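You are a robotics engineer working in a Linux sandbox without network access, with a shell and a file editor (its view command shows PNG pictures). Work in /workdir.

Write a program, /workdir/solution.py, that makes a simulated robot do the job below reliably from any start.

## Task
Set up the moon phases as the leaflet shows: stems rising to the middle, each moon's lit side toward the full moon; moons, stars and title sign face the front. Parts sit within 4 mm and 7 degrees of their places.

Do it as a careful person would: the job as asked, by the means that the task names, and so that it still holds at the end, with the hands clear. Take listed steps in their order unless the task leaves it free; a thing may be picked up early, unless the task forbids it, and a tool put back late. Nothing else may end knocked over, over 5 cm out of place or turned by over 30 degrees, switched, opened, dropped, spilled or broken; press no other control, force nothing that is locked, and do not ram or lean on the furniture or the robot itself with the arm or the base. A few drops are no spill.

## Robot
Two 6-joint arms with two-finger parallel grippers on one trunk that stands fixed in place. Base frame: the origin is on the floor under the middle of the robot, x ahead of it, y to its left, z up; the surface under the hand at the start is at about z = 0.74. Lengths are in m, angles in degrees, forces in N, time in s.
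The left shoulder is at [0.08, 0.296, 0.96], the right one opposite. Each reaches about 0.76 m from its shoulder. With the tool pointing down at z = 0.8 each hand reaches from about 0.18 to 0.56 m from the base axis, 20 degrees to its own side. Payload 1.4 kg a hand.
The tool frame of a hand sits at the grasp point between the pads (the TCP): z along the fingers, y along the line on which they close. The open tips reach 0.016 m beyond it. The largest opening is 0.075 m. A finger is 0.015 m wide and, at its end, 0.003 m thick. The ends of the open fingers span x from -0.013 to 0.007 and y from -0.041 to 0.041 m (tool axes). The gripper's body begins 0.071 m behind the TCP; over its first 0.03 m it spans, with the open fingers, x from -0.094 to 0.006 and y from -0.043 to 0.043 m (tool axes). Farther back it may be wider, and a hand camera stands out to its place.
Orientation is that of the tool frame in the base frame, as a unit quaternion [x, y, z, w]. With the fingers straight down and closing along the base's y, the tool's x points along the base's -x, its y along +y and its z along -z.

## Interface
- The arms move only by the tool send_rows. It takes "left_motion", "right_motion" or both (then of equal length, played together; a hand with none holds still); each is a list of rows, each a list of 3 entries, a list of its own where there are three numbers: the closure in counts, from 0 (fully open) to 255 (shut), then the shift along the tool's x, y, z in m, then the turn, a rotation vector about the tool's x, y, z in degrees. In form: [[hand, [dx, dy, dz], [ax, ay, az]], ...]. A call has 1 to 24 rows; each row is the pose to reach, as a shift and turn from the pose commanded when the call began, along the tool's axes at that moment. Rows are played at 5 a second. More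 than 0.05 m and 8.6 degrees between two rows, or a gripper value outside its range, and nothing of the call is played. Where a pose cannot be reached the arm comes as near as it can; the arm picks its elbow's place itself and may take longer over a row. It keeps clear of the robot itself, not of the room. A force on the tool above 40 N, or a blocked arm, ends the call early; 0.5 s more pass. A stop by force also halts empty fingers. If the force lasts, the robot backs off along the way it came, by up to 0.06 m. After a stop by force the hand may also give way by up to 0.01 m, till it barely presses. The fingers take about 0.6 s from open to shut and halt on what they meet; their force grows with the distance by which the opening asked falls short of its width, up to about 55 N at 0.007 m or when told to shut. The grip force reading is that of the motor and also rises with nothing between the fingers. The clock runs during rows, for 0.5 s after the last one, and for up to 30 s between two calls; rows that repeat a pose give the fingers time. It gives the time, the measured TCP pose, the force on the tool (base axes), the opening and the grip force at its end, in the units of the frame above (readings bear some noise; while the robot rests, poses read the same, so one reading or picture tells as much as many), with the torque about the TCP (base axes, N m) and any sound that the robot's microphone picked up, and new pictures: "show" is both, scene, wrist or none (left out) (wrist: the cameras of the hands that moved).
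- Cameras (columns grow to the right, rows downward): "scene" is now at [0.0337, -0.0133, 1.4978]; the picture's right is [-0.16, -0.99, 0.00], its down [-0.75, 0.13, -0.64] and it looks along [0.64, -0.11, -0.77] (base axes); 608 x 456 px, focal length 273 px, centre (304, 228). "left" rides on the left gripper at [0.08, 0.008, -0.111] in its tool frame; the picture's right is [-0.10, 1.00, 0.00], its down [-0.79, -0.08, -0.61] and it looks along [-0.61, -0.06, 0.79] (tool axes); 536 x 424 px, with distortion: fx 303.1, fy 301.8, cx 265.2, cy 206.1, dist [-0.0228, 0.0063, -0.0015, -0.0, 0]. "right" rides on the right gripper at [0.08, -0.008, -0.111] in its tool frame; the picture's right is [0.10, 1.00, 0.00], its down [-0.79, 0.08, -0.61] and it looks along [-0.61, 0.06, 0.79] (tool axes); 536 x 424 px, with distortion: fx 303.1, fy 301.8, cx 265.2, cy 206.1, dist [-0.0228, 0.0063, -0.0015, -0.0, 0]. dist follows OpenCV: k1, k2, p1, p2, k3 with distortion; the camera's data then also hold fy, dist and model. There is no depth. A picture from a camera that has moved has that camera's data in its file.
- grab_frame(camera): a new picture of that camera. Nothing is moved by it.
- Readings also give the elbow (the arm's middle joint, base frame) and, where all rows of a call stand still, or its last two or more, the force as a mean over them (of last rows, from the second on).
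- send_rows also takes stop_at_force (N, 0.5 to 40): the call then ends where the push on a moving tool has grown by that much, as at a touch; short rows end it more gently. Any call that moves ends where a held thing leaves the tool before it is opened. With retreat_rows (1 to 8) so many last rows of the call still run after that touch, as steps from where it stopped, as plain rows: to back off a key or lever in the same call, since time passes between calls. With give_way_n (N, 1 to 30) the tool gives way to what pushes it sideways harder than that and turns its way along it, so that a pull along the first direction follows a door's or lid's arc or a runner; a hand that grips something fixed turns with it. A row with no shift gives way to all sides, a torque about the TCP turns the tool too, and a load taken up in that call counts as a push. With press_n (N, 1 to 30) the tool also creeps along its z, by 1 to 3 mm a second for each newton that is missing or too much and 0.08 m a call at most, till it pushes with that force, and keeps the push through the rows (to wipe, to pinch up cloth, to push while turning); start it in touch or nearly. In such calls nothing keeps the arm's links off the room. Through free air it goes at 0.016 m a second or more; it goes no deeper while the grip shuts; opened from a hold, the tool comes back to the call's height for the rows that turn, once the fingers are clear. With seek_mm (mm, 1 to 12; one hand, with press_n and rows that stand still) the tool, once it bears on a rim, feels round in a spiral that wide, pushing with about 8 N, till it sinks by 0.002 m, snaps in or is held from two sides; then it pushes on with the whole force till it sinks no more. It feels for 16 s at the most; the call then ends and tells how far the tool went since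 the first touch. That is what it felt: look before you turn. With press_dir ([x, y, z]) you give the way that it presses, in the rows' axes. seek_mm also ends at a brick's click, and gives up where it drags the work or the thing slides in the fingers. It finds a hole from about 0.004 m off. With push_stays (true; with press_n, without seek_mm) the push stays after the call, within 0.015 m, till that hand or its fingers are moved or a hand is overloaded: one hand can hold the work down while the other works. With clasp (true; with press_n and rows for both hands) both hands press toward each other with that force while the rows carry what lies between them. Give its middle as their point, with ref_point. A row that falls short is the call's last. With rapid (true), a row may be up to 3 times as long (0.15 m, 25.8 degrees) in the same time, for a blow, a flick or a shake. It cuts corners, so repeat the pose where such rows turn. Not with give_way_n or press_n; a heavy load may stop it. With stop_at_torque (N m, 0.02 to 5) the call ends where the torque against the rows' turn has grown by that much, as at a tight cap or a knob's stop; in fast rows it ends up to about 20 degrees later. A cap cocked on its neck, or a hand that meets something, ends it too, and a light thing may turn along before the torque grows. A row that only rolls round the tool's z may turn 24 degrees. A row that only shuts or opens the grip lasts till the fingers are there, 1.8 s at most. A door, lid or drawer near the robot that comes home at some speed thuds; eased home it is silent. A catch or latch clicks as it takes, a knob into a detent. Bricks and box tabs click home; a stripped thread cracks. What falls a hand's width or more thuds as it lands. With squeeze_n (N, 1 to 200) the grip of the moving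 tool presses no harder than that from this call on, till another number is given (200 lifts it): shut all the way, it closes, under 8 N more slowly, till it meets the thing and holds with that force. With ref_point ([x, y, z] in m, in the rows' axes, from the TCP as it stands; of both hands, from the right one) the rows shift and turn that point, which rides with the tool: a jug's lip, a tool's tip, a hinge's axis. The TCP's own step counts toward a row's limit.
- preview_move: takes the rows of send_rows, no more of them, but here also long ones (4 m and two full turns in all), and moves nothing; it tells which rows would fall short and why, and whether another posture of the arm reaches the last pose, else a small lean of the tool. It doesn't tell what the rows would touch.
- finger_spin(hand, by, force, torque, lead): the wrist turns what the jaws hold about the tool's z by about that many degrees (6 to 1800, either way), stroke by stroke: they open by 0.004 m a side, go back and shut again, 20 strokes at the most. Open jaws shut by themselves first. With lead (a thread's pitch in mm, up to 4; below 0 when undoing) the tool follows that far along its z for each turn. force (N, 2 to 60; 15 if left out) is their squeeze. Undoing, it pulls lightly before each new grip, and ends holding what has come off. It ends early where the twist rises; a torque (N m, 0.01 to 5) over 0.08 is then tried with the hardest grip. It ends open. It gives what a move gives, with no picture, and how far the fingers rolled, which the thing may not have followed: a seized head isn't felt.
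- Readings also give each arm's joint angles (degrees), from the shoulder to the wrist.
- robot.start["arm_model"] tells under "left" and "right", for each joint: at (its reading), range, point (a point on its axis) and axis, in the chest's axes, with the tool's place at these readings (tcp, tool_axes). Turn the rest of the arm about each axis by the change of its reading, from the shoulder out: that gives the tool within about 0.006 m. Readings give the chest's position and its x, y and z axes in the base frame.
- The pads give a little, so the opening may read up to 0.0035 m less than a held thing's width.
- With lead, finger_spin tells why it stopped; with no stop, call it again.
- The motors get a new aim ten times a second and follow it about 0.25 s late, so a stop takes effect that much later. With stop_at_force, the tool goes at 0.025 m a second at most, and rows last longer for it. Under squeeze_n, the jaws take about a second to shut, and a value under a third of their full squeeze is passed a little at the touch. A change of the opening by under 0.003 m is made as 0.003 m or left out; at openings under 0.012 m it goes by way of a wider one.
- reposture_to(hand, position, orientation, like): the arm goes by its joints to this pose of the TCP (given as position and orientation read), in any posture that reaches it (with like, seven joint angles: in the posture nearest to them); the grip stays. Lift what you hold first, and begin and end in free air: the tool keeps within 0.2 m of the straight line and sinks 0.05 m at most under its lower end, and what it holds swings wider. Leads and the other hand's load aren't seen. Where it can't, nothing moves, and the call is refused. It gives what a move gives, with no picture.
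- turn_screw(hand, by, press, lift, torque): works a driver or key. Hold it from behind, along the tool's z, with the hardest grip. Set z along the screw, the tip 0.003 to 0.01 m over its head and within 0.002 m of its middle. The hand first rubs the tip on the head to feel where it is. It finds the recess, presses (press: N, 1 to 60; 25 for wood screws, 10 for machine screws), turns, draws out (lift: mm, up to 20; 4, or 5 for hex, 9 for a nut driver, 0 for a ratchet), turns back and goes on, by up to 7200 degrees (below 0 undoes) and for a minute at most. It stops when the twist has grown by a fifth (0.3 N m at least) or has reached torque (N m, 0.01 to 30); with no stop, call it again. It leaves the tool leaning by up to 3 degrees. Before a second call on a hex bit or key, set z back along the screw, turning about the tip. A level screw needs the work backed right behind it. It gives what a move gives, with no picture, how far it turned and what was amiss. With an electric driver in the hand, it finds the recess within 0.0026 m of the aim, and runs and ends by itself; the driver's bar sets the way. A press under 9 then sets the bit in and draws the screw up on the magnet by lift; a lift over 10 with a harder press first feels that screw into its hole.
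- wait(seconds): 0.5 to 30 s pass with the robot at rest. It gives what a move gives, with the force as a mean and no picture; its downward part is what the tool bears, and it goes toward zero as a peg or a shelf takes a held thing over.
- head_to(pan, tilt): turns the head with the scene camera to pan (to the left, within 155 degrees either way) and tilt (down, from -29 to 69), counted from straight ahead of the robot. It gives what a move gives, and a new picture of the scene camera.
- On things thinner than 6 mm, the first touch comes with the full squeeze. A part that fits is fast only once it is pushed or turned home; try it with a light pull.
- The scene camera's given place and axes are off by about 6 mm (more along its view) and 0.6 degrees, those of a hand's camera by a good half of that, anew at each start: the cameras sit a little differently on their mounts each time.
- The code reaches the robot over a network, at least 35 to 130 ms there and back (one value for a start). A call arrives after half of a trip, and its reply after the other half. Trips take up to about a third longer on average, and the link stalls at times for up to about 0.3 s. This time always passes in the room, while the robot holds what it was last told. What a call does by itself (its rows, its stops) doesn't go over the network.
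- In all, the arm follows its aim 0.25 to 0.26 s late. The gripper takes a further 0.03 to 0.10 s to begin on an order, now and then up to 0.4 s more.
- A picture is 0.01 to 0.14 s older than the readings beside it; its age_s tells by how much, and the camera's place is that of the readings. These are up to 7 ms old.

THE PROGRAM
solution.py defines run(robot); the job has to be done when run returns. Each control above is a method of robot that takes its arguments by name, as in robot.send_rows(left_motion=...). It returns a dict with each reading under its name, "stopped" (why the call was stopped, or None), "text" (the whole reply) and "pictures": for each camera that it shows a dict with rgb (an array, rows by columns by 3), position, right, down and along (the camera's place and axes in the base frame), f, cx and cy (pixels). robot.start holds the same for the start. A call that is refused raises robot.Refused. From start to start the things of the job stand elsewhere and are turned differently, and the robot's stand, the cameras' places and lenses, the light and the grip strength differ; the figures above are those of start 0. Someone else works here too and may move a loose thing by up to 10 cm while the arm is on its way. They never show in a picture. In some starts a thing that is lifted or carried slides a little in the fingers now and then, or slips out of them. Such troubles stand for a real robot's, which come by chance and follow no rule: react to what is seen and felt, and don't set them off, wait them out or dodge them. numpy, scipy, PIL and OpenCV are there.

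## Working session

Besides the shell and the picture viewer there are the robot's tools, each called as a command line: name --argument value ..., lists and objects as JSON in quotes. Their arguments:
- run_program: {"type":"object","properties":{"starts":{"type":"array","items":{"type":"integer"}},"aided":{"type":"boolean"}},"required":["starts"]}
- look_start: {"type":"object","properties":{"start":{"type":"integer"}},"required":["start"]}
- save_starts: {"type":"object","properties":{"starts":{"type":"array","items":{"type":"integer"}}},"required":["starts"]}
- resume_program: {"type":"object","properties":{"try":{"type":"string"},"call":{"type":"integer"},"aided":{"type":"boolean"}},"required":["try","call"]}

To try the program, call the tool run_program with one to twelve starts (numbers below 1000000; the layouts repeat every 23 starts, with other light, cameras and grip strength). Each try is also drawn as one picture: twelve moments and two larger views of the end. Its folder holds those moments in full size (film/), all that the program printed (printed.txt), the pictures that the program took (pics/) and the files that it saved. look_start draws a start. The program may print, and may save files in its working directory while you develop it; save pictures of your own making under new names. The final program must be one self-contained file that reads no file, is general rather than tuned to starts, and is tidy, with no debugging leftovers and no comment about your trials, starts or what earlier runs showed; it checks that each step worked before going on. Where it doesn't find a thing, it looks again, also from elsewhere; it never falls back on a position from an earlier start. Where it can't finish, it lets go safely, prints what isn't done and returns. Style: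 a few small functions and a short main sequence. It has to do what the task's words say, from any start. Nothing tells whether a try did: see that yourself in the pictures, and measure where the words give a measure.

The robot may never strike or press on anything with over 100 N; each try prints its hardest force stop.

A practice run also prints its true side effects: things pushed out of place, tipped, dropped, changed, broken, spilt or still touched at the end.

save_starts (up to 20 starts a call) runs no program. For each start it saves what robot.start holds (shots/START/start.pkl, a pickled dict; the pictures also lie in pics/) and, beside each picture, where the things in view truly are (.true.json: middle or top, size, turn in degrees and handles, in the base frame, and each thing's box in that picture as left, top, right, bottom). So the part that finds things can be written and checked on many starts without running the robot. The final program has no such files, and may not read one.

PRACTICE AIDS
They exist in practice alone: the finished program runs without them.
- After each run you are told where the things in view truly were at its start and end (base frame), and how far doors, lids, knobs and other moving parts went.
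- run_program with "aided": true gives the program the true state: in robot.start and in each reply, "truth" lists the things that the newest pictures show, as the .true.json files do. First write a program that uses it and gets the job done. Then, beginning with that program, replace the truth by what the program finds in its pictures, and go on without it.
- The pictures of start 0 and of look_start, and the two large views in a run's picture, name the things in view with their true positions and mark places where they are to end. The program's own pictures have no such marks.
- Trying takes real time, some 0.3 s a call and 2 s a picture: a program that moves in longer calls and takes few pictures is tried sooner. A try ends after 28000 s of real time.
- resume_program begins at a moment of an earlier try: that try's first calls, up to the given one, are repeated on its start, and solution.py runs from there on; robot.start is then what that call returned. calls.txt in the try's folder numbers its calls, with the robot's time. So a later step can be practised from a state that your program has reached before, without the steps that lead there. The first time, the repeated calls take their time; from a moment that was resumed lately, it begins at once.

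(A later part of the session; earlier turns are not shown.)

```bash
cd /workdir; cat src/e_arm.py src/f_plan.py src/f_route.py
```

```text
# ---------------------------------------------------------------- one arm

class Arm:
    """An arm whose readings are corrected by what its camera sees.

    error holds six joint offsets and a shift that lead from the read pose to the true one.
    lag is how far the joints trail their aim.
    """

    def __init__(self, robot, kit, name):
        self.robot, self.kit, self.name, self.side = robot, kit, name, 1 if name == "left" else -1
        self.note(robot.start)
        self.aim, self.gap, self.lag, self.error = self.read, OPEN, np.zeros(6), np.zeros(9)
        self.doubt = np.diag(np.r_[1, 1.5, 1.5, 2, 2, 2.5, 0.012, 0.012, 0.004] ** 2)
        self.mount = inv(self.read) @ Shot(robot.start["pictures"][name]).camera

    def note(self, reply):
        self.read = pose(Rotation.from_quat(reply[self.name + "_orientation"]), reply[self.name + "_position"])
        self.opening = reply[self.name + "_finger_gap"]

    def corrected(self, error):
        return shift(*error[6:]) @ tool_pose(self.side, joints(self.side, self.read) + error[:6])

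    @property
    def pose(self):
        return self.corrected(self.error)

    @property
    def held(self):
        return next((part for part in self.kit.parts if part.on is self), None)

    def obstacles(self):
        hull = np.vstack(finger_corners(self.other.opening) + [BODY_POINTS])
        return np.vstack([self.kit.cloud(self.held), put(self.other.pose, hull)])

    def room(self, T, gap, cloud, load=None):
        """Clearance of the hand at T, and of its arm from the other one, even if that draws back."""
        others = [(self.other.side, self.other.pose @ shift(z=-back)) for back in (0, 0.05)]
        return min(clearance(T, gap, cloud, load), min(arm_gap((self.side, T), other) for other in others) - 0.015)

    def learn(self, true_pose):
        """Kalman step that makes the corrected pose agree with the one that the camera gave."""
        self.doubt += np.diag(np.r_[[0.2] * 6, [0.002] * 3] ** 2)
        for _ in range(2):
            now = self.pose
            J = np.stack([between(now, self.corrected(self.error + step)) for step in np.eye(9) * 1e-4], 1) / 1e-4
            gain = self.doubt @ J.T @ inv(J @ self.doubt @ J.T + np.eye(6) * 1e-10)
            self.error = self.error + gain @ between(now, true_pose)
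        self.doubt -= gain @ J @ self.doubt

    def joints_for(self, T):
        return joints(self.side, shift(*-self.error[6:]) @ T) - self.error[:6] - self.lag

    def play(self, aims, gap=None, **options):
        """Sends a list of aims as rows. A stop or a pose out of reach is a setback."""
        self.gap = self.gap if gap is None else min(gap, OPEN)
        counts = int(round(255 * (1 - self.gap / OPEN)))
        for first in range(0, len(aims), 20):
            steps = [between(self.aim, T) for T in aims[first:first + 20]]
            rows = [[counts, step[:3].tolist(), np.degrees(step[3:]).tolist()] for step in steps]
            reply = self.robot.send_rows(**{self.name + "_motion": rows}, **options)
            self.note(reply)
            self.aim = aims[first + len(rows) - 1]
            if reply["stopped"] or "out of reach" in reply["text"]:
                self.aim, self.lag = self.read, np.zeros(6)
                raise Setback(f"the {self.name} arm was stopped: {reply['stopped'] or 'out of reach'}")

    def ramp(self, q, step=0.035, twist=7):
        """Aims on the joints' straight way to each of the joint vectors q in turn."""
        aims, last = [], joints(self.side, self.aim)
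        for goal in q:
            probes = [tool_pose(self.side, last + (goal - last) * k / 8) for k in range(9)]
            moves = np.array([between(a, b) for a, b in zip(probes, probes[1:])])
            count = 1 + int(8 * max(norm(moves[:, :3], axis=1).max() / step,
                                    np.degrees(norm(moves[:, 3:], axis=1).max()) / twist))
            aims += [tool_pose(self.side, last + (goal - last) * (k + 1) / count) for k in range(count)]
            last = goal
        return aims

    def glide(self, *path, step=0.012, gap=None):
        """Short moves through the given poses."""
        aims = self.ramp([self.joints_for(T) for T in path], step, 5)
        self.play(aims + aims[-1:], gap)

    def rest_here(self):
        """Takes the present lag as given, so that the next move starts from where the hand truly is."""
        self.lag = joints(self.side, self.read) - joints(self.side, self.aim)

    def relax(self):
        """Aims at where the hand is, so that it pushes no more."""
        self.lag = np.zeros(6)
        self.play(self.ramp([joints(self.side, self.read)], 0.008, 3))

    def settle(self, goal, tip, tolerance=0.0006):
        """Comes down onto a pose with every joint moving the same way each time, till the tip is there."""
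        for trust in (1, 0.6, 0.5, 0.4, 0.4, 0.4):
            q, lag = self.joints_for(goal), self.lag
            rise = self.joints_for(shift(z=0.008) @ goal) - q
            back = rise + np.r_[0.6, 0.5 * np.sign(rise[1:4]), 0.9, 0.9]
            self.play(self.ramp([q + back * share for share in (1, 1, 0.65, 0.35, 0.15, 0.05, 0, 0)]))
            self.rest_here()
            miss = put(self.pose, tip) - put(goal, tip)
            if norm(miss[:2]) < tolerance and abs(miss[2]) < 0.002:
                return
            self.lag = lag + trust * (self.lag - lag)

    def fingers(self, gap):
        self.play([self.aim] * 3, gap)

    def retreat(self):
        """Stops pushing and draws back: upward with a load, else along the opened fingers."""
        with suppress(Setback):
            self.relax()
            if self.held:
                self.glide(shift(z=0.035) @ self.pose, step=0.006)
            else:
                self.fingers(max(self.gap, self.opening + SPARE))
                self.glide(self.pose @ shift(z=-0.035))

    def travel(self, goal, gap=None):
        """Goes a longer way, with the shoulder raised as far as it takes to keep clear of everything."""
        self.lag, held = np.zeros(6), self.held
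        cloud, load = self.obstacles(), held and put(held.local, held.points[::3])
        start, end = joints(self.side, self.pose), joints(self.side, goal)
        width = max(self.opening, gap or 0)

        def raised(q, degrees):
            return np.clip(q + np.array([0, -1, 0, 0.7, 0, 0]) * degrees, np.maximum(JOINT_LOW + 4, [-99, -35, 0, -99, -99, -199]), JOINT_HIGH - 4)

        def room(way):
            legs = [a + (b - a) * k for a, b in zip(way, way[1:]) for k in span(0, 1, 3 / (abs(b - a).max() + 3))]
            poses = [tool_pose(self.side, q) for q in legs]
            needed = [min(0.03, 0.004 + 0.25 * min(norm(T[:3, 3] - E[:3, 3]) for E in (self.pose, goal))) for T in poses]
            return min(self.room(T, width, cloud, load) - need for T, need in zip(poses, needed))
        lifts = sorted(itertools.product((0, 8, 16, 28, 42), repeat=2), key=sum)
        best, detours = (-1, None), np.random.default_rng(0).normal(0, 9, (2 * len(lifts), 2, 6))
        for (up, down), (out, back) in zip(lifts * 3, [(0, 0)] * len(lifts) + list(detours)):
            way = [start, raised(start + out, up), raised(end + back, down), end]
            best = max(best, (room(way), way), key=lambda b: b[0])
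            if best[0] >= -0.008 * np.any(out):
                break
        if best[0] < -0.002: print("   tight way", self.name, round(best[0], 3), self.why(best[1], width, cloud, load))
        aims = self.ramp([self.joints_for(tool_pose(self.side, q)) for q in best[1][1:]])
        self.play(aims + aims[-1:], gap)

    def park(self):
        """Raises the hand out of the head camera's view and out of the other arm's way."""
        rest = np.array([22 * self.side, -15, 95, 80, 0, 0])
        if abs(joints(self.side, self.pose) - rest).max() > 6:
            self.travel(tool_pose(self.side, rest))

    def look(self):
        """A new picture, placed by the corrected pose."""
        reply = self.robot.grab_frame(camera=self.name)
        shot = Shot(reply["pictures"][self.name])
        shot.camera = self.pose @ self.mount
        return shot

    def view_of(self, part, frame, low=0.0):
        """Edge model, about a frame that rides with the part, of what hands and neighbours leave in view of it."""
        to_part, to_frame = inv(frame) @ part.pose, inv(frame)
        solids = [(to_frame @ p.pose, faces) for p in self.kit.parts if p.known for faces in p.cores]
        for arm in (self, self.other):
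            sides = [arm.pose @ np.diag([1, sign, 1, 1]) @ shift(y=arm.opening / 2) for sign in (1, -1)]
            solids += [(to_frame @ T, faces) for T in sides for faces in FINGER_FACES] + [(to_frame @ arm.pose, BODY_FACES[0])]
        return lambda eye: unhidden(moved(to_part, part.edges(put(inv(to_part), eye), low)), eye, solids)

    def find_fingers(self):
        """Corrects the camera's mount by the outline of the open fingers; tells whether it found them."""
        ends = [(ends + [0, self.opening / 2, 0]) * [1, sign, 1] for ends in FINGER_OUTLINE for sign in (1, -1)]
        outline = np.vstack([line(*pair, min(0.003, norm(pair[1] - pair[0]) / 4)) for pair in ends])
        seen, quality = search(self.look(), lambda eye: outline, self.pose, [0.005] * 3 + [0.35] * 3, 20,
                               zooms=span(0.91, 1.09, 0.03))
        if quality > 0.75:
            self.mount = inv(seen) @ self.pose @ self.mount
        return quality > 0.75

    def past_hands(self, shot):
        """A picture without what the hands and their loads cover."""
        for arm in (self, self.other):
            load = [put(arm.held.local, solid) for solid in arm.held.solids] if arm.held else []
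            shot = shot.without(arm.pose, finger_corners(arm.opening) + BODY[:1] + load)
        return shot

    def locate(self, board, wide=False):
        """Takes a picture, fits a board in it and corrects the arm's pose, and the picture's, by it."""
        shot, model = self.look(), self.kit.model(board)
        middle = shift(*put(inv(board.pose), self.pose[:3, 3]))

        def about_hand(eye):
            return moved(inv(middle), model(put(middle, eye)))
        guess, spread = board.pose @ middle, [0.01, 0.01, 0.01, 2, 2, 3]
        seen, quality = search(self.past_hands(shot), about_hand, guess, spread, 70 if wide else 30, span(-4, 4, 2), (0.95, 1, 1.05))
        self.quality = quality
        if quality < 0.45:
            raise Setback(f"the {board.name} is not where it was")
        self.learn(guess @ inv(seen) @ self.pose)
        shot.camera = self.pose @ self.mount
        return shot


# ---------------------------------------------------------------- choosing grips


def comfort(arm, poses, gap, cloud, load=None):
    """1 or more where the poses are easy to reach and have room, 0 or less where they cannot be had."""
    score = min(ease(arm.side, np.array(poses)).min() / 10, 1.3)
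    for T in poses:
        if score > 0:
            score = min(score, (clearance(T, gap, cloud, load) + 0.002) / 0.011)
    return score


def blindness(arm, T, spot, cloud):
    """A penalty for a spot that the hand's camera would not see well."""
    camera = T @ arm.mount
    ray = put(inv(camera), spot)
    P = put(inv(camera), cloud)
    share = P @ ray / (ray @ ray)
    ahead = (share > 0) & (share < 1 - 0.02 / norm(ray))
    free = norm(P - share[:, None] * ray, axis=1)[ahead].min(initial=1)
    return max(0, np.degrees(np.arctan2(-ray[1], ray[2])) - 27) / 6 + max(0, 0.012 - free) / 0.012


def near(cloud, T, radius=0.3):
    return cloud[norm(cloud - T[:3, 3], axis=1) < radius]


def way_in(T):
    return [T @ shift(z=-back) for back in (0, 0.02, 0.045)]


def pick_options(arm, part, grip, width, cloud):
    """The best comfort with which a part can be lifted in this grip, and the part's turn for it."""
    options = []
    for yaw in range(0, 360, 10) if part.period == 0 else [0]:
        T = part.pose @ turn("z", yaw) @ grip
        score = comfort(arm, way_in(T) + [shift(z=0.03) @ T], width + SPARE, cloud)
        if score > 0:
            score *= 1 - 0.5 * min(blindness(arm, T, put(T, [0, 0, 0.02]), cloud), 1)
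        options.append((score - 0.002 * abs(joints(arm.side, T)[4:]).sum(), yaw))
    return max(options)


def place_options(arm, part, grip, width, cloud):
    """The best merit with which a part can be set in, and by how much it is then turned from its place."""
    options, place = [], arm.kit.stand.pose @ part.place
    for yaw in [0] if part.lean else range(-180, 180, 10):
        T = place @ turn("z", yaw) @ turn("x", part.lean) @ grip
        over = shift(z=part.depth + 0.015) @ T
        score = comfort(arm, way_in(T) + [over], width + SPARE, cloud)
        if score > 0:
            left = abs(wrap(yaw, part.period)) if part.period else 0
            hidden = blindness(arm, shift(z=part.depth + 0.004) @ T, put(place, [0, 0, part.depth - 0.004]), cloud)
            score -= min(hidden, 1) + 0.25 * (left > 0) + left / 400 + 0.002 * abs(joints(arm.side, T)[4:]).sum()
        else:
            score = -3 + min(ease(arm.side, np.array([T, over])).min() / 10, clearance(T, width + SPARE, cloud) / 0.005, 0)
        options.append((score, yaw))
    return max(options)


def plan_transfer(arms, part):
    """The arm, grip, width and turn that take a part to its place most comfortably."""
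    kit, best = arms[0].kit, (-3, None)
    cloud = kit.cloud(part)
    here, there = near(cloud, part.pose), near(kit.cloud(part, part.stem), kit.stand.pose @ part.place)
    for arm, (grip, width) in itertools.product(arms, part.grips):
        picking, pick_yaw = pick_options(arm, part, grip, width, here)
        if picking > 0:
            placing = place_options(arm, part, grip, width, there)[0]
            merit = min(picking, placing) + 0.3 * (picking + placing) - lean_of(grip @ turn("y", 180)) / 150 - grip[2, 3] * 2
            if merit > best[0]:
                best = merit, (arm, grip, width, pick_yaw)
    if best[1] is None:
        raise Setback(f"no grip takes the {part.name} to its place")
    arms[0].merit = best[0]
    return best[1]


def plan_twist(arms, part, angle):
    """The arm, grip and swing that turn a part in its seat by the angle, or as far toward it as can be."""
    cloud, best = near(arms[0].kit.cloud(part, part.stem), part.pose), (-9, None)
    for arm, (grip, width) in itertools.product(arms, part.grips):
        start = min(comfort(arm, way_in(part.pose @ grip), width + SPARE, cloud), 1)
        hidden = min(blindness(arm, part.pose @ grip, put(part.pose, [0, 0, part.middle]), cloud), 1)
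        for total in (angle, angle - part.period * np.sign(angle)):
            score = start
            for swing in span(0, total, 10)[1:]:
                if score > 0:
                    score = min(score, comfort(arm, way_in(part.pose @ turn("z", swing) @ grip), width + SPARE, cloud))
                left = abs(wrap(angle - swing, part.period))
                merit = (score - 0.4 * (left > 1) - left / 90 - abs(swing) / 900 - 0.3 * hidden
                         - lean_of(grip @ turn("y", 180)) / 150 - 5 * width)
                if score > 0 and left < 0.9 * abs(angle) and merit > best[0]:
                    best = merit, (arm, grip, width, swing)
    if best[1] is None:
        raise Setback(f"no grip turns the {part.name} to the front")
    arms[0].merit = best[0]
    return best[1]


# ---------------------------------------------------------------- a good place for the stand

def excess(value, limit, scale):
    return (np.maximum(value - limit, 0) / scale) ** 2


def stand_costs(kit, states):
    """For poses of the stand (x, y, yaw): the toll for passing through, and how awkward it is to work there."""
    yaws = np.radians(states[:, 2:])
    spine = states[:, None, :2] + span(-0.195, 0.195, 0.015)[:, None] * np.c_[np.cos(yaws), np.sin(yaws)][:, None]
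    free, low = np.ones((600, 600), np.uint8), np.array([-0.3, -0.75])
    for thing in kit.boards[1:] + [kit.leaflet] * kit.leaflet.known:
        points = put(thing.pose, thing.points)
        cells = (points[points[:, 2] < TABLE + 0.05, :2] - low) / CELL
        cv2.fillConvexPoly(free, cv2.convexHull(cells[:, ::-1].round().astype(np.int32)), 0)
    rows, columns = ((spine - low) / CELL).round().astype(int).transpose(2, 0, 1)
    room = cv2.distanceTransform(free, cv2.DIST_L2, 5)[rows, columns].min(1) * CELL - 0.032
    left, right = (norm(spine - [0.06, y], axis=2) for y in (0.3, -0.3))
    middle, nearest = np.minimum(left, right)[:, 13], spine[..., 0].min(1)
    toll = (1 + excess(-room, -0.035, 0.008) + 300 * (room < 0) + excess(middle, 0.49, 0.02)
            + excess(-states[:, 0], -0.3, 0.02) + excess(-nearest, -0.2, 0.01) + excess(abs(spine[..., 1]).max(1), 0.35, 0.01))
    own_end = np.maximum(left.min(1), right.min(1))
    awkward = (excess(right.max(1), 0.57, 0.04) + excess(left[:, 3:-3].max(1), 0.58, 0.04) + excess(own_end, 0.43, 0.03)
               + excess(-nearest, -0.36, 0.03) + excess(abs(wrap(states[:, 2] + 85)), 5, 12) + excess(-room, -0.06, 0.025))
    return toll, awkward


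def stand_route(kit):
    """The way on which the stand gets to where it faces the robot and both arms reach its holes.

    Gives the poses on the way and how much is gained by going there.
    """
    now, steps = np.r_[kit.stand.pose[:2, 3], yaw_of(kit.stand.pose)], np.array([0.015, 0.015, 5])
    axes = [np.arange(low + (value - low) % step, high, step)
            for value, step, low, high in zip(now, steps, (0.18, -0.33, -180), (0.69, 0.33, 180))]
    states, index = lattice(*axes), np.arange(np.prod([len(a) for a in axes])).reshape([len(a) for a in axes])
    toll, awkward = stand_costs(kit, states)
    moves = [move for move in itertools.product((-1, 0, 1), repeat=3) if move > (0, 0, 0)]
    sources, targets = np.tile(index.ravel(), len(moves)), np.concatenate([np.roll(index, m, (0, 1, 2)).ravel() for m in moves])
    change = states[targets] - states[sources]
    lengths = norm(np.c_[change[:, :2], wrap(change[:, 2]) / 400], axis=1) * (toll[sources] + toll[targets]) / 2
    graph = coo_matrix((np.where(norm(change[:, :2], axis=1) < 0.03, lengths, 99), (sources, targets)))
    first = norm((states - now) / steps, axis=1).argmin()
    distance, previous = dijkstra(graph, False, first, True)
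    route = [(distance + awkward).argmin()]
    while route[-1] != first:
        route.append(previous[route[-1]])
    return [upright(x, y, TABLE, yaw) for x, y, yaw in states[route[::-1]]], awkward[first] - awkward[route[0]]


STAND_GRIPS = [shift(x, 0, 0.007) @ turn("x", lean) @ hand(yaw, tilt) @ shift(z=-0.016)
               for x, lean, yaw, tilt in itertools.product((0, -0.03, 0.03), (0, -10, 10), (0, 180), (0, 10, 20, 30))]


def plan_slide(arms, route):
    """The arm and grip that take the stand farthest along its route, and how many poses that is."""
    cloud, best = near(arms[0].kit.cloud(arms[0].kit.stand), route[0], 0.6), (0, None)
    for arm, grip in itertools.product(arms, STAND_GRIPS):
        easy = ease(arm.side, np.array(route) @ grip)
        if min(ease(arm.side, np.array(way_in(route[0] @ grip)))) > 2:
            count = np.argmin(np.r_[easy > np.minimum(3 + np.arange(len(route)), 8), False])
            count = next((k for k in range(count) if clearance(shift(z=0.01) @ route[k] @ grip, OPEN, cloud) < 0.008), count)
            merit = count * (1 - 4 * abs(grip[0, 3]) - abs(grip[2, 1]) - lean_of(grip @ turn("y", 180)) / 300)
            if merit > best[0]:
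                best = merit, (arm, grip, count)
    if best[1] is None:
        raise Setback("no grip moves the stand")
    return best[1]
```

```bash
cd /workdir; cat src/g_steps.py
```

```text
# ---------------------------------------------------------------- taking and setting parts

def measure_standing(arm, part, views, play=None):
    """Refines the pose of a part that stands on a board, unless it is hidden."""
    board = part.on
    model = arm.view_of(part, part.pose, max(0.0, board.size[2] - part.local[2, 3] + 0.002))
    if sum(len(model(view.eye(part.pose))) for view in views) >= 14:
        seen, quality = fit(views, model, part.pose, play or part.play, (5, 3, 2, 2))
        if quality < 0.4:
            raise Setback(f"the {part.name} is not where it was")
        part.local = inv(board.pose) @ seen


def look_at(arm, thing):
    view = arm.locate(thing.on or thing)
    if thing.on:
        measure_standing(arm, thing, [view])


def picked_out(part, views, board):
    """The pictures for finding a part; a stem has so few marks that only edges next to brass are to count."""
    if not isinstance(part, Stem):
        return views
    return [shot.changed(likely=cv2.dilate(colour_maps(shot, board)[..., 1], np.ones((3, 3)))) for shot in views]


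def measure_held(arm, views, low=0.0):
    """Refines the poses of a hand and of its load, which can only have slid or turned between the pads.

    views are the pictures of this hand and of the other. Tells whether the other sees the load as believed.
    """
    part, stand = arm.held, arm.kit.stand
    pads, (own, side) = arm.pose @ shift(z=0.006), picked_out(part, views, stand)
    to_part, to_stand, model = inv(pads) @ part.pose, inv(pads) @ stand.pose, arm.view_of(part, pads, low)
    terms = [(side, model, lambda x: pads @ nudge(x[:6]) @ nudge(x[6:])),
             (own, model, lambda x: pads @ nudge(x[6:])),
             (arm.past_hands(views[0]), arm.kit.model(stand), lambda x: pads @ inv(nudge(x[:6])) @ to_stand)]
    spread = [0.006, 0.006, 0.006, 1.5, 1.5, 1.5, 0.0015, 0.0007, 0.0015, 1, 2, 1]
    x, tally = adjust(terms, spread, np.zeros(12))
    if share(tally[:2]).min() < 0.75 and not low:
        slips = lattice(span(-0.012, 0.012, 0.0015), [0], span(-0.015, 0.015, 0.0015), [0], span(-0.3, 0.3, 0.04), [0])
        poses = [pads @ nudge(slip) for slip in slips]
        total = sum(votes(view, model(view.eye(pads)), poses) for view in (own, side)) - 200 * norm(slips[:, :3], axis=1)
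        start = np.r_[np.zeros(6), slips[total.argmax()]]
        other = adjust(terms, spread, start, start, (4, 3, 2, 2))
        if share(other[1]).sum() > share(tally).sum() + 0.12:
            x, tally = other
    arm.log(f"hand {share(tally).round(2)} {tally[0, 1]}", x[:6])
    arm.log("held", x[6:])
    arm.learn(pads @ nudge(x[:6]) @ shift(z=-0.006))
    views[0].camera, part.local = arm.pose @ arm.mount, shift(z=0.006) @ nudge(x[6:]) @ to_part
    return tally[0, 0] > 0.45 * tally[0, 1] - 3


def both_views(arm):
    return [each.locate(arm.kit.stand) for each in (arm, arm.other)]


def viewpoint(arm, spot, heading, tilt, distance=0.28):
    """A comfortable pose, near to a heading and tilt, from which the hand's camera sees a spot."""
    cloud, options = near(arm.obstacles(), shift(*spot), 0.6), []
    for yaw, lean in itertools.product(range(-80, 81, 10), range(-10, 51, 10)):
        R = hand(heading + yaw, lean)
        for extra, aside in itertools.product((0, 0.04, 0.08, 0.12), (-0.3, 0, 0.3)):
            T = shift(*spot - put(R @ arm.mount, (distance + extra) * np.array([aside, -0.22, 0.975]))) @ R
            off = wrap(np.degrees(np.arctan2(*(spot - (T @ arm.mount)[:3, 3])[1::-1])) - heading)
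            options.append((-(off / 60) ** 2 / 2 - abs(lean - tilt) / 200 - 2 * extra - abs(aside) / 2, T))
    easy, best = ease(arm.side, np.array([T for _, T in options])), (-9, None)
    for score, T in sorted([(s + min(e / 12, 1), T) for (s, T), e in zip(options, easy) if e > 4], key=lambda o: -o[0]):
        if score > best[0]:
            score -= 4 * max(0, 1 - arm.room(T, OPEN, cloud) / 0.03) + blindness(arm, T, spot, cloud)
            best = max(best, (score, T), key=lambda b: b[0])
    if best[1] is None:
        raise Setback(f"the {arm.name} hand finds no place to look from")
    return best[1]


def bearing(arm, spot):
    return np.degrees(np.arctan2(spot[1] - 0.3 * arm.side, spot[0] - 0.06))


def watch(arm, spot, aside=0):
    """Brings this hand's camera to see a spot at about a right angle to the other hand's view."""
    sight = spot - (arm.other.pose @ arm.other.mount)[:3, 3]
    across = np.degrees(np.arctan2(sight[1], sight[0])) + 90
    own = bearing(arm, spot)
    arm.travel(viewpoint(arm, spot, own + 0.8 * wrap(across - own, 180) + aside, 25, 0.22), OPEN)


def standoff(arm, T, gap):
    """The nearest pose behind T that has room for the errors of a long move."""
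    cloud = arm.kit.cloud()
    poses = [T @ shift(z=-back) for back in span(0.04, 0.1, 0.01)]
    poses = [P for P in poses if ease(arm.side, P) > 0] or poses[:1]
    return max(poses, key=lambda P: min(clearance(P, gap, cloud), 0.018))


def grasp(arm, part, grip, width):
    """Brings the fingers round a standing part by sight, shuts them and checks that it is between them."""
    cloud = arm.kit.cloud(part, part.stem)
    gap = width + SPARE * (2 if clearance(part.pose @ grip, width + 2 * SPARE, cloud) > 0.003 else 1.25)
    arm.other.park()
    arm.travel(standoff(arm, part.pose @ grip, gap), gap)
    look_at(arm, part)
    arm.glide(part.pose @ grip @ shift(z=-0.04), part.pose @ grip @ shift(z=-0.025))
    for _ in range(4):
        arm.rest_here()
        look_at(arm, part)
        miss = between(arm.pose, part.pose @ grip)
        arm.log("grasp", miss)
        if abs(miss[1]) < 0.001 and norm(miss[:3]) < 0.003:
            break
        if norm(miss[:3]) < 0.01:
            arm.settle(part.pose @ grip, [0, 0, 0], 0.001)
        else:
            arm.glide(part.pose @ grip)
    arm.fingers(0)
    print("   opening", arm.opening)
    if not width - 0.0065 < arm.opening < width + 0.004:
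        arm.fingers(gap)
        raise Setback(f"the fingers missed the {part.name}")
    arm.rest_here()
    look_at(arm, part)
    offset = between(arm.pose, part.pose @ grip)
    arm.log("in hand", offset)
    part.on, part.local = arm, nudge(offset * [1, 0, 1, 0, 1, 0]) @ inv(grip)


def release(arm, part, width, watched=False):
    """Lets go of a part that sits in the stand, draws back and looks how it stands."""
    stand = arm.kit.stand
    local = inv(stand.pose) @ part.pose
    part.on, part.local = stand, upright(*part.place[:3, 3], yaw_of(local))
    if part.lean:
        arm.relax()
    arm.fingers(width + SPARE)
    arm.glide(arm.pose @ shift(z=-0.025), standoff(arm, arm.pose, arm.gap))
    measure_standing(arm, part, both_views(arm) if watched else [arm.locate(stand)], [*part.play[:2], 0.002, *part.play[3:]])
    arm.log("stands", between(part.place, part.local))


def right_up(arm, part):
    """A moon that is heavier on its lit side sags that way, so it is levered a little to its dark side."""
    if part.stem and part.terminator >= 0:
        seat = upright(*put(arm.kit.stand.pose @ part.place, [0, 0, -0.004]), yaw_of(part.pose))
        for out, lean in ((0.0035, 6), (0.001, 3)):
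            ways = [seat @ way @ inv(part.local) for way in (shift(-out) @ turn("y", -lean), shift(-out - 0.0015))]
            arm.glide(max(ways, key=lambda T: min(ease(arm.side, T), 3)), step=0.002)


def entrance(kit, part, yaw):
    """The pose of a part that is about to enter its hole, or to slip over its stem."""
    T = kit.stand.pose @ part.place @ upright(0, 0, part.depth, yaw) @ turn("x", part.lean)
    if part.stem:
        T[:3, 3] = put(part.stem.pose, [0, 0, part.stem.length])
    return T


def align(arm, part, yaw, offset):
    """Brings the held part to a pose given from its entrance, by the sight of both hands."""
    for attempt in range(5):
        views = both_views(arm)
        measure_held(arm, views)
        if part.stem:
            measure_standing(arm, part.stem, views)
        goal = entrance(arm.kit, part, yaw) @ offset
        miss = between(goal, part.pose)
        arm.log("align", miss)
        if attempt and norm(miss[:2]) < 0.0009 and abs(miss[2]) < 0.0025 and norm(miss[3:]) < np.radians(1.5):
            return
        arm.settle(goal @ inv(part.local), part.local[:3, 3])


def sink(arm, part, mouth):
    """Lowers the held part in small steps, pushing only lightly; tells whether it went in."""
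    lead = 0.0
    while True:
        sunk = mouth[2, 3] - part.pose[2, 3]
        arm.log(f"sink {lead:.4f}", between(mouth, part.pose))
        if sunk > part.depth - 0.002 or lead > (0.012 if sunk > 0.002 else 0.0065):
            return sunk > 0.6 * part.depth
        step = 0.004 if sunk > 0.002 else 0.0025
        drift = (mouth - part.pose)[:2, 3]
        arm.play([shift(*drift * k / 4, -step * k / 2) @ arm.aim for k in (1, 2)])
        lead += step - (mouth[2, 3] - part.pose[2, 3] - sunk)


def plug_in(arm, part, yaw, attempt):
    """One try at getting a pin into its hole or a socket over its stem."""
    aside = shift(*0.001 * np.array([(0, 0), (0, 0), (0, 0), (1, 0), (-1, 0), (0, 1), (0, -1)][attempt]))
    align(arm, part, yaw, aside @ shift(z=0.003))
    mouth = entrance(arm.kit, part, yaw)
    if not sink(arm, part, mouth @ aside):
        return False
    seen = measure_held(arm, both_views(arm), 0 if part.stem else part.depth + 0.002)
    miss = between(mouth, part.pose)
    arm.log("seated", miss)
    return seen and norm(miss[:2]) < (0.003 if part.stem else 0.0022) and miss[2] < -0.5 * part.depth


def slot_in(arm, sign, yaw, attempt):
    """One try at the slot: the sign dips in with one corner, is drawn into the slot's corner and levelled."""
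    def at(x, y, z, pitch):
        return turn("x", -sign.lean) @ shift(x / 1000, y / 1000, z / 1000) @ turn("y", pitch) @ turn("x", sign.lean)
    align(arm, sign, yaw, at(-3, 1.5, 6.5, 3))
    mouth, to_tool = entrance(arm.kit, sign, yaw), inv(sign.local)
    for stage in ((-3, 1.5, -4, 3), (-3, -10, -5, 3), (9, -8, -6, 3), (8, -6, -13, -1)):
        arm.glide(mouth @ at(*stage) @ to_tool, step=0.003)
        arm.log("slot", between(mouth @ turn("x", -sign.lean), sign.pose))
    seen = measure_held(arm, both_views(arm), 0.005)
    ends = put(inv(arm.kit.stand.pose @ sign.place) @ sign.pose, [(-0.05, 0, 0), (0.05, 0, 0)])
    print("   ends", ends.ravel() * 1000)
    return seen and abs(ends[:, 1]).max() < 0.003 and ends[:, 2].max() < sign.depth - 0.002


def insert(arm, part, yaw):
    mouth = entrance(arm.kit, part, yaw)
    arm.travel(mouth @ shift(z=0.02) @ inv(part.local))
    arm.locate(arm.kit.stand)
    for attempt in range(7):
        if attempt % 2 == 0:
            watch(arm.other, put(mouth, [0, 0, 0.005]), (0, -35, 35, 0)[attempt // 2])
        if (slot_in if part.lean else plug_in)(arm, part, yaw, attempt):
            return
        arm.lag = np.zeros(6)
        arm.glide(shift(z=mouth[2, 3] + 0.015 - part.pose[2, 3]) @ arm.pose, step=0.006)
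    raise Setback(f"the {part.name} does not go in")


def pick(arms, part):
    arm, grip, width, yaw = plan_transfer(arms, part)
    print(part.name, arm.name, width, "tilt", round(lean_of(grip @ turn("y", 180))), grip[:3, 3], yaw, arms[0].merit)
    part.local = part.local @ turn("z", yaw)
    grasp(arm, part, grip, width)
    arm.glide(shift(z=0.035) @ arm.pose, step=0.006)


def place(arm, part):
    kit, width = arm.kit, arm.opening
    merit, yaw = place_options(arm, part, inv(part.local), width, near(kit.cloud(part, part.stem), kit.stand.pose @ part.place))
    print("   place", yaw, merit)
    insert(arm, part, yaw)
    right_up(arm, part)
    release(arm, part, width, watched=True)


def off_front(part):
    return wrap(yaw_of(part.place) - yaw_of(part.local), part.period) if part.period else 0


def turn_held(arm, part, swing, end):
    """Turns a gripped part in its seat by about the swing, till its yaw is the end."""
    stand = arm.kit.stand
    seat = put(stand.pose @ part.place, [0, 0, -0.003])
    for _ in range(3):
        now = yaw_of(part.pose)
        swing += wrap(end - now - swing, part.period)
        arm.log(f"swing {swing:.1f}", between(stand.pose @ part.place, part.pose))
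        if abs(swing) < 1:
            return
        arm.glide(*[upright(*seat, now + a) @ inv(part.local) for a in span(0, swing, 8)[1:]])
        arm.lag[[0, 4, 5]] = (joints(arm.side, arm.read) - joints(arm.side, arm.aim))[[0, 4, 5]]
        arm.locate(stand)
        swing = 0


def twist(arms, part):
    """Turns a part in its seat, in as many strokes as it takes, till it faces the front."""
    for _ in range(6):
        angle = off_front(part)
        if abs(angle) < 3.5:
            return
        arm, grip, width, swing = plan_twist(arms, part, angle)
        print(" twist", part.name, arm.name, width, "tilt", round(lean_of(grip @ turn("y", 180))), grip[:3, 3], angle, swing, arms[0].merit)
        end = yaw_of(part.pose) + swing
        grasp(arm, part, grip, width)
        try:
            turn_held(arm, part, swing, end)
            right_up(arm, part)
        finally:
            release(arm, part, width)
    raise Setback(f"the {part.name} does not turn to the front")


def slide(arm, grip, route):
    """Slides the stand along a route with part of its weight taken up, leading it by as much as it trails."""
    stand, lead = arm.kit.stand, np.zeros(3)

    def short_of(T):
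        return np.r_[(T - stand.pose)[:2, 3], wrap(yaw_of(T) - yaw_of(stand.pose))]
    grasp(arm, stand, grip, stand.size[1])
    try:
        for T in route[:-1:2] + route[-1:] * 4:
            if T is route[-1] and (abs(short_of(T)) < [0.005, 0.005, 2]).all():
                break
            x, y, yaw = np.clip(lead + 0.5 * short_of(T), [-0.045, -0.045, -10], [0.045, 0.045, 10])
            arm.glide(shift(x, y, 0.031) @ T @ turn("z", yaw) @ inv(stand.local))
            print("   slide", short_of(T) * [1000, 1000, 1], lead * [1000, 1000, 1])
            lead = np.clip(lead + 0.6 * short_of(T), [-0.035, -0.035, -8], [0.035, 0.035, 8])
            if (abs(short_of(T)) > [0.04, 0.04, 15]).any():
                raise Setback("the stand does not follow")
    finally:
        stand.on, stand.local = None, level(stand.pose)
        arm.relax()
        arm.fingers(OPEN)
        arm.glide(arm.pose @ shift(z=-0.05))


class Job:
    def __init__(self, robot):
        self.robot, self.kit, self.head_error = robot, Kit(), np.zeros(3)
        self.arms = [Arm(robot, self.kit, name) for name in ("left", "right")]
        self.arms[0].other, self.arms[1].other = self.arms[::-1]

    def survey(self):
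        """Maps the table with the head camera, the arms out of the way."""
        for arm in self.arms:
            arm.park()
        for pan, tilt in ((0, 60), (15, 55), (-15, 55)):
            shot = Shot(self.robot.head_to(pan=pan, tilt=tilt)["pictures"]["scene"])
            shot.camera = shift(*self.head_error) @ shot.camera
            missing = map_table(self.kit, shot)
            if not missing:
                return shot
        raise Setback("cannot find the " + " and the ".join(board.name for board in missing))

    def calibrate(self):
        """Lets each hand find its fingers and its rack, and shifts the map to where the hands see it."""
        for arm, rack in zip(self.arms, (self.kit.moon_rack, self.kit.stem_rack)):
            spot = put(rack.pose, [0, 0, 0.02])
            arm.travel(viewpoint(arm, spot, bearing(arm, spot), 5), OPEN)
            print(arm.find_fingers())
            arm.locate(rack, wide=True)
        self.head_error = -np.mean([arm.error[6:] for arm in self.arms], 0) * [1, 1, 0]
        for thing in self.kit.boards + [self.kit.leaflet]:
            if thing.local is not None:
                thing.local = shift(*self.head_error) @ thing.local
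        for arm in self.arms:
            arm.error[6:] += self.head_error

    def bring_stand(self):
        for _ in range(6):
            route, gain = stand_route(self.kit)
            print("route", len(route), gain, route[0][:2, 3], yaw_of(route[0]), route[-1][:2, 3], yaw_of(route[-1]))
            if gain < 1.5 or len(route) < 3:
                return
            arm, grip, count = plan_slide(self.arms, route)
            slide(arm, grip, route[:count])
            self.survey()

    def find_moons(self):
        arm, rack, views = self.arms[0], self.kit.moon_rack, []
        spot = put(rack.pose, [0, 0, 0.035])
        for heading, tilt in ((-45, 20), (0, 30), (45, 20)):
            arm.travel(viewpoint(arm, spot, bearing(arm, spot) + heading, tilt), OPEN)
            views.append(arm.past_hands(arm.locate(rack)))
        name_moons(self.kit, self.kit.moons, views)

    def set_part(self, part):
        if part.on in self.kit.boards[1:]:
            pick(self.arms, part)
        if part.on in self.arms:
            place(part.on, part)
        twist(self.arms, part)

    def inspect(self):
        """Looks at the stand with both hands and measures every part on it."""
        stand = self.kit.stand
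        for arm in self.arms:
            arm.park()
        for arm in self.arms:
            spot = put(stand.pose, [-0.08 * arm.side, 0, 0.07])
            arm.travel(viewpoint(arm, spot, bearing(arm, spot), 5, 0.25), OPEN)
        views = both_views(self.arms[0])
        for part in self.kit.parts:
            if part.on is stand:
                measure_standing(self.arms[0], part, views, [*part.play[:2], 0.002, *part.play[3:]])
                self.arms[0].log("final " + part.name, between(part.place, part.local))

    def recover(self):
        for arm in self.arms:
            arm.retreat()
            if arm.held and arm.opening < 0.001:
                raise Lost(f"the {arm.held.name} is lost")
        self.survey()

    def persist(self, step, *args):
        for attempt in range(3):
            try:
                return step(*args)
            except Setback as setback:
                print("SETBACK", setback)
                self.recover()
        raise Lost("giving up")


class Lost(Exception):
    pass
```

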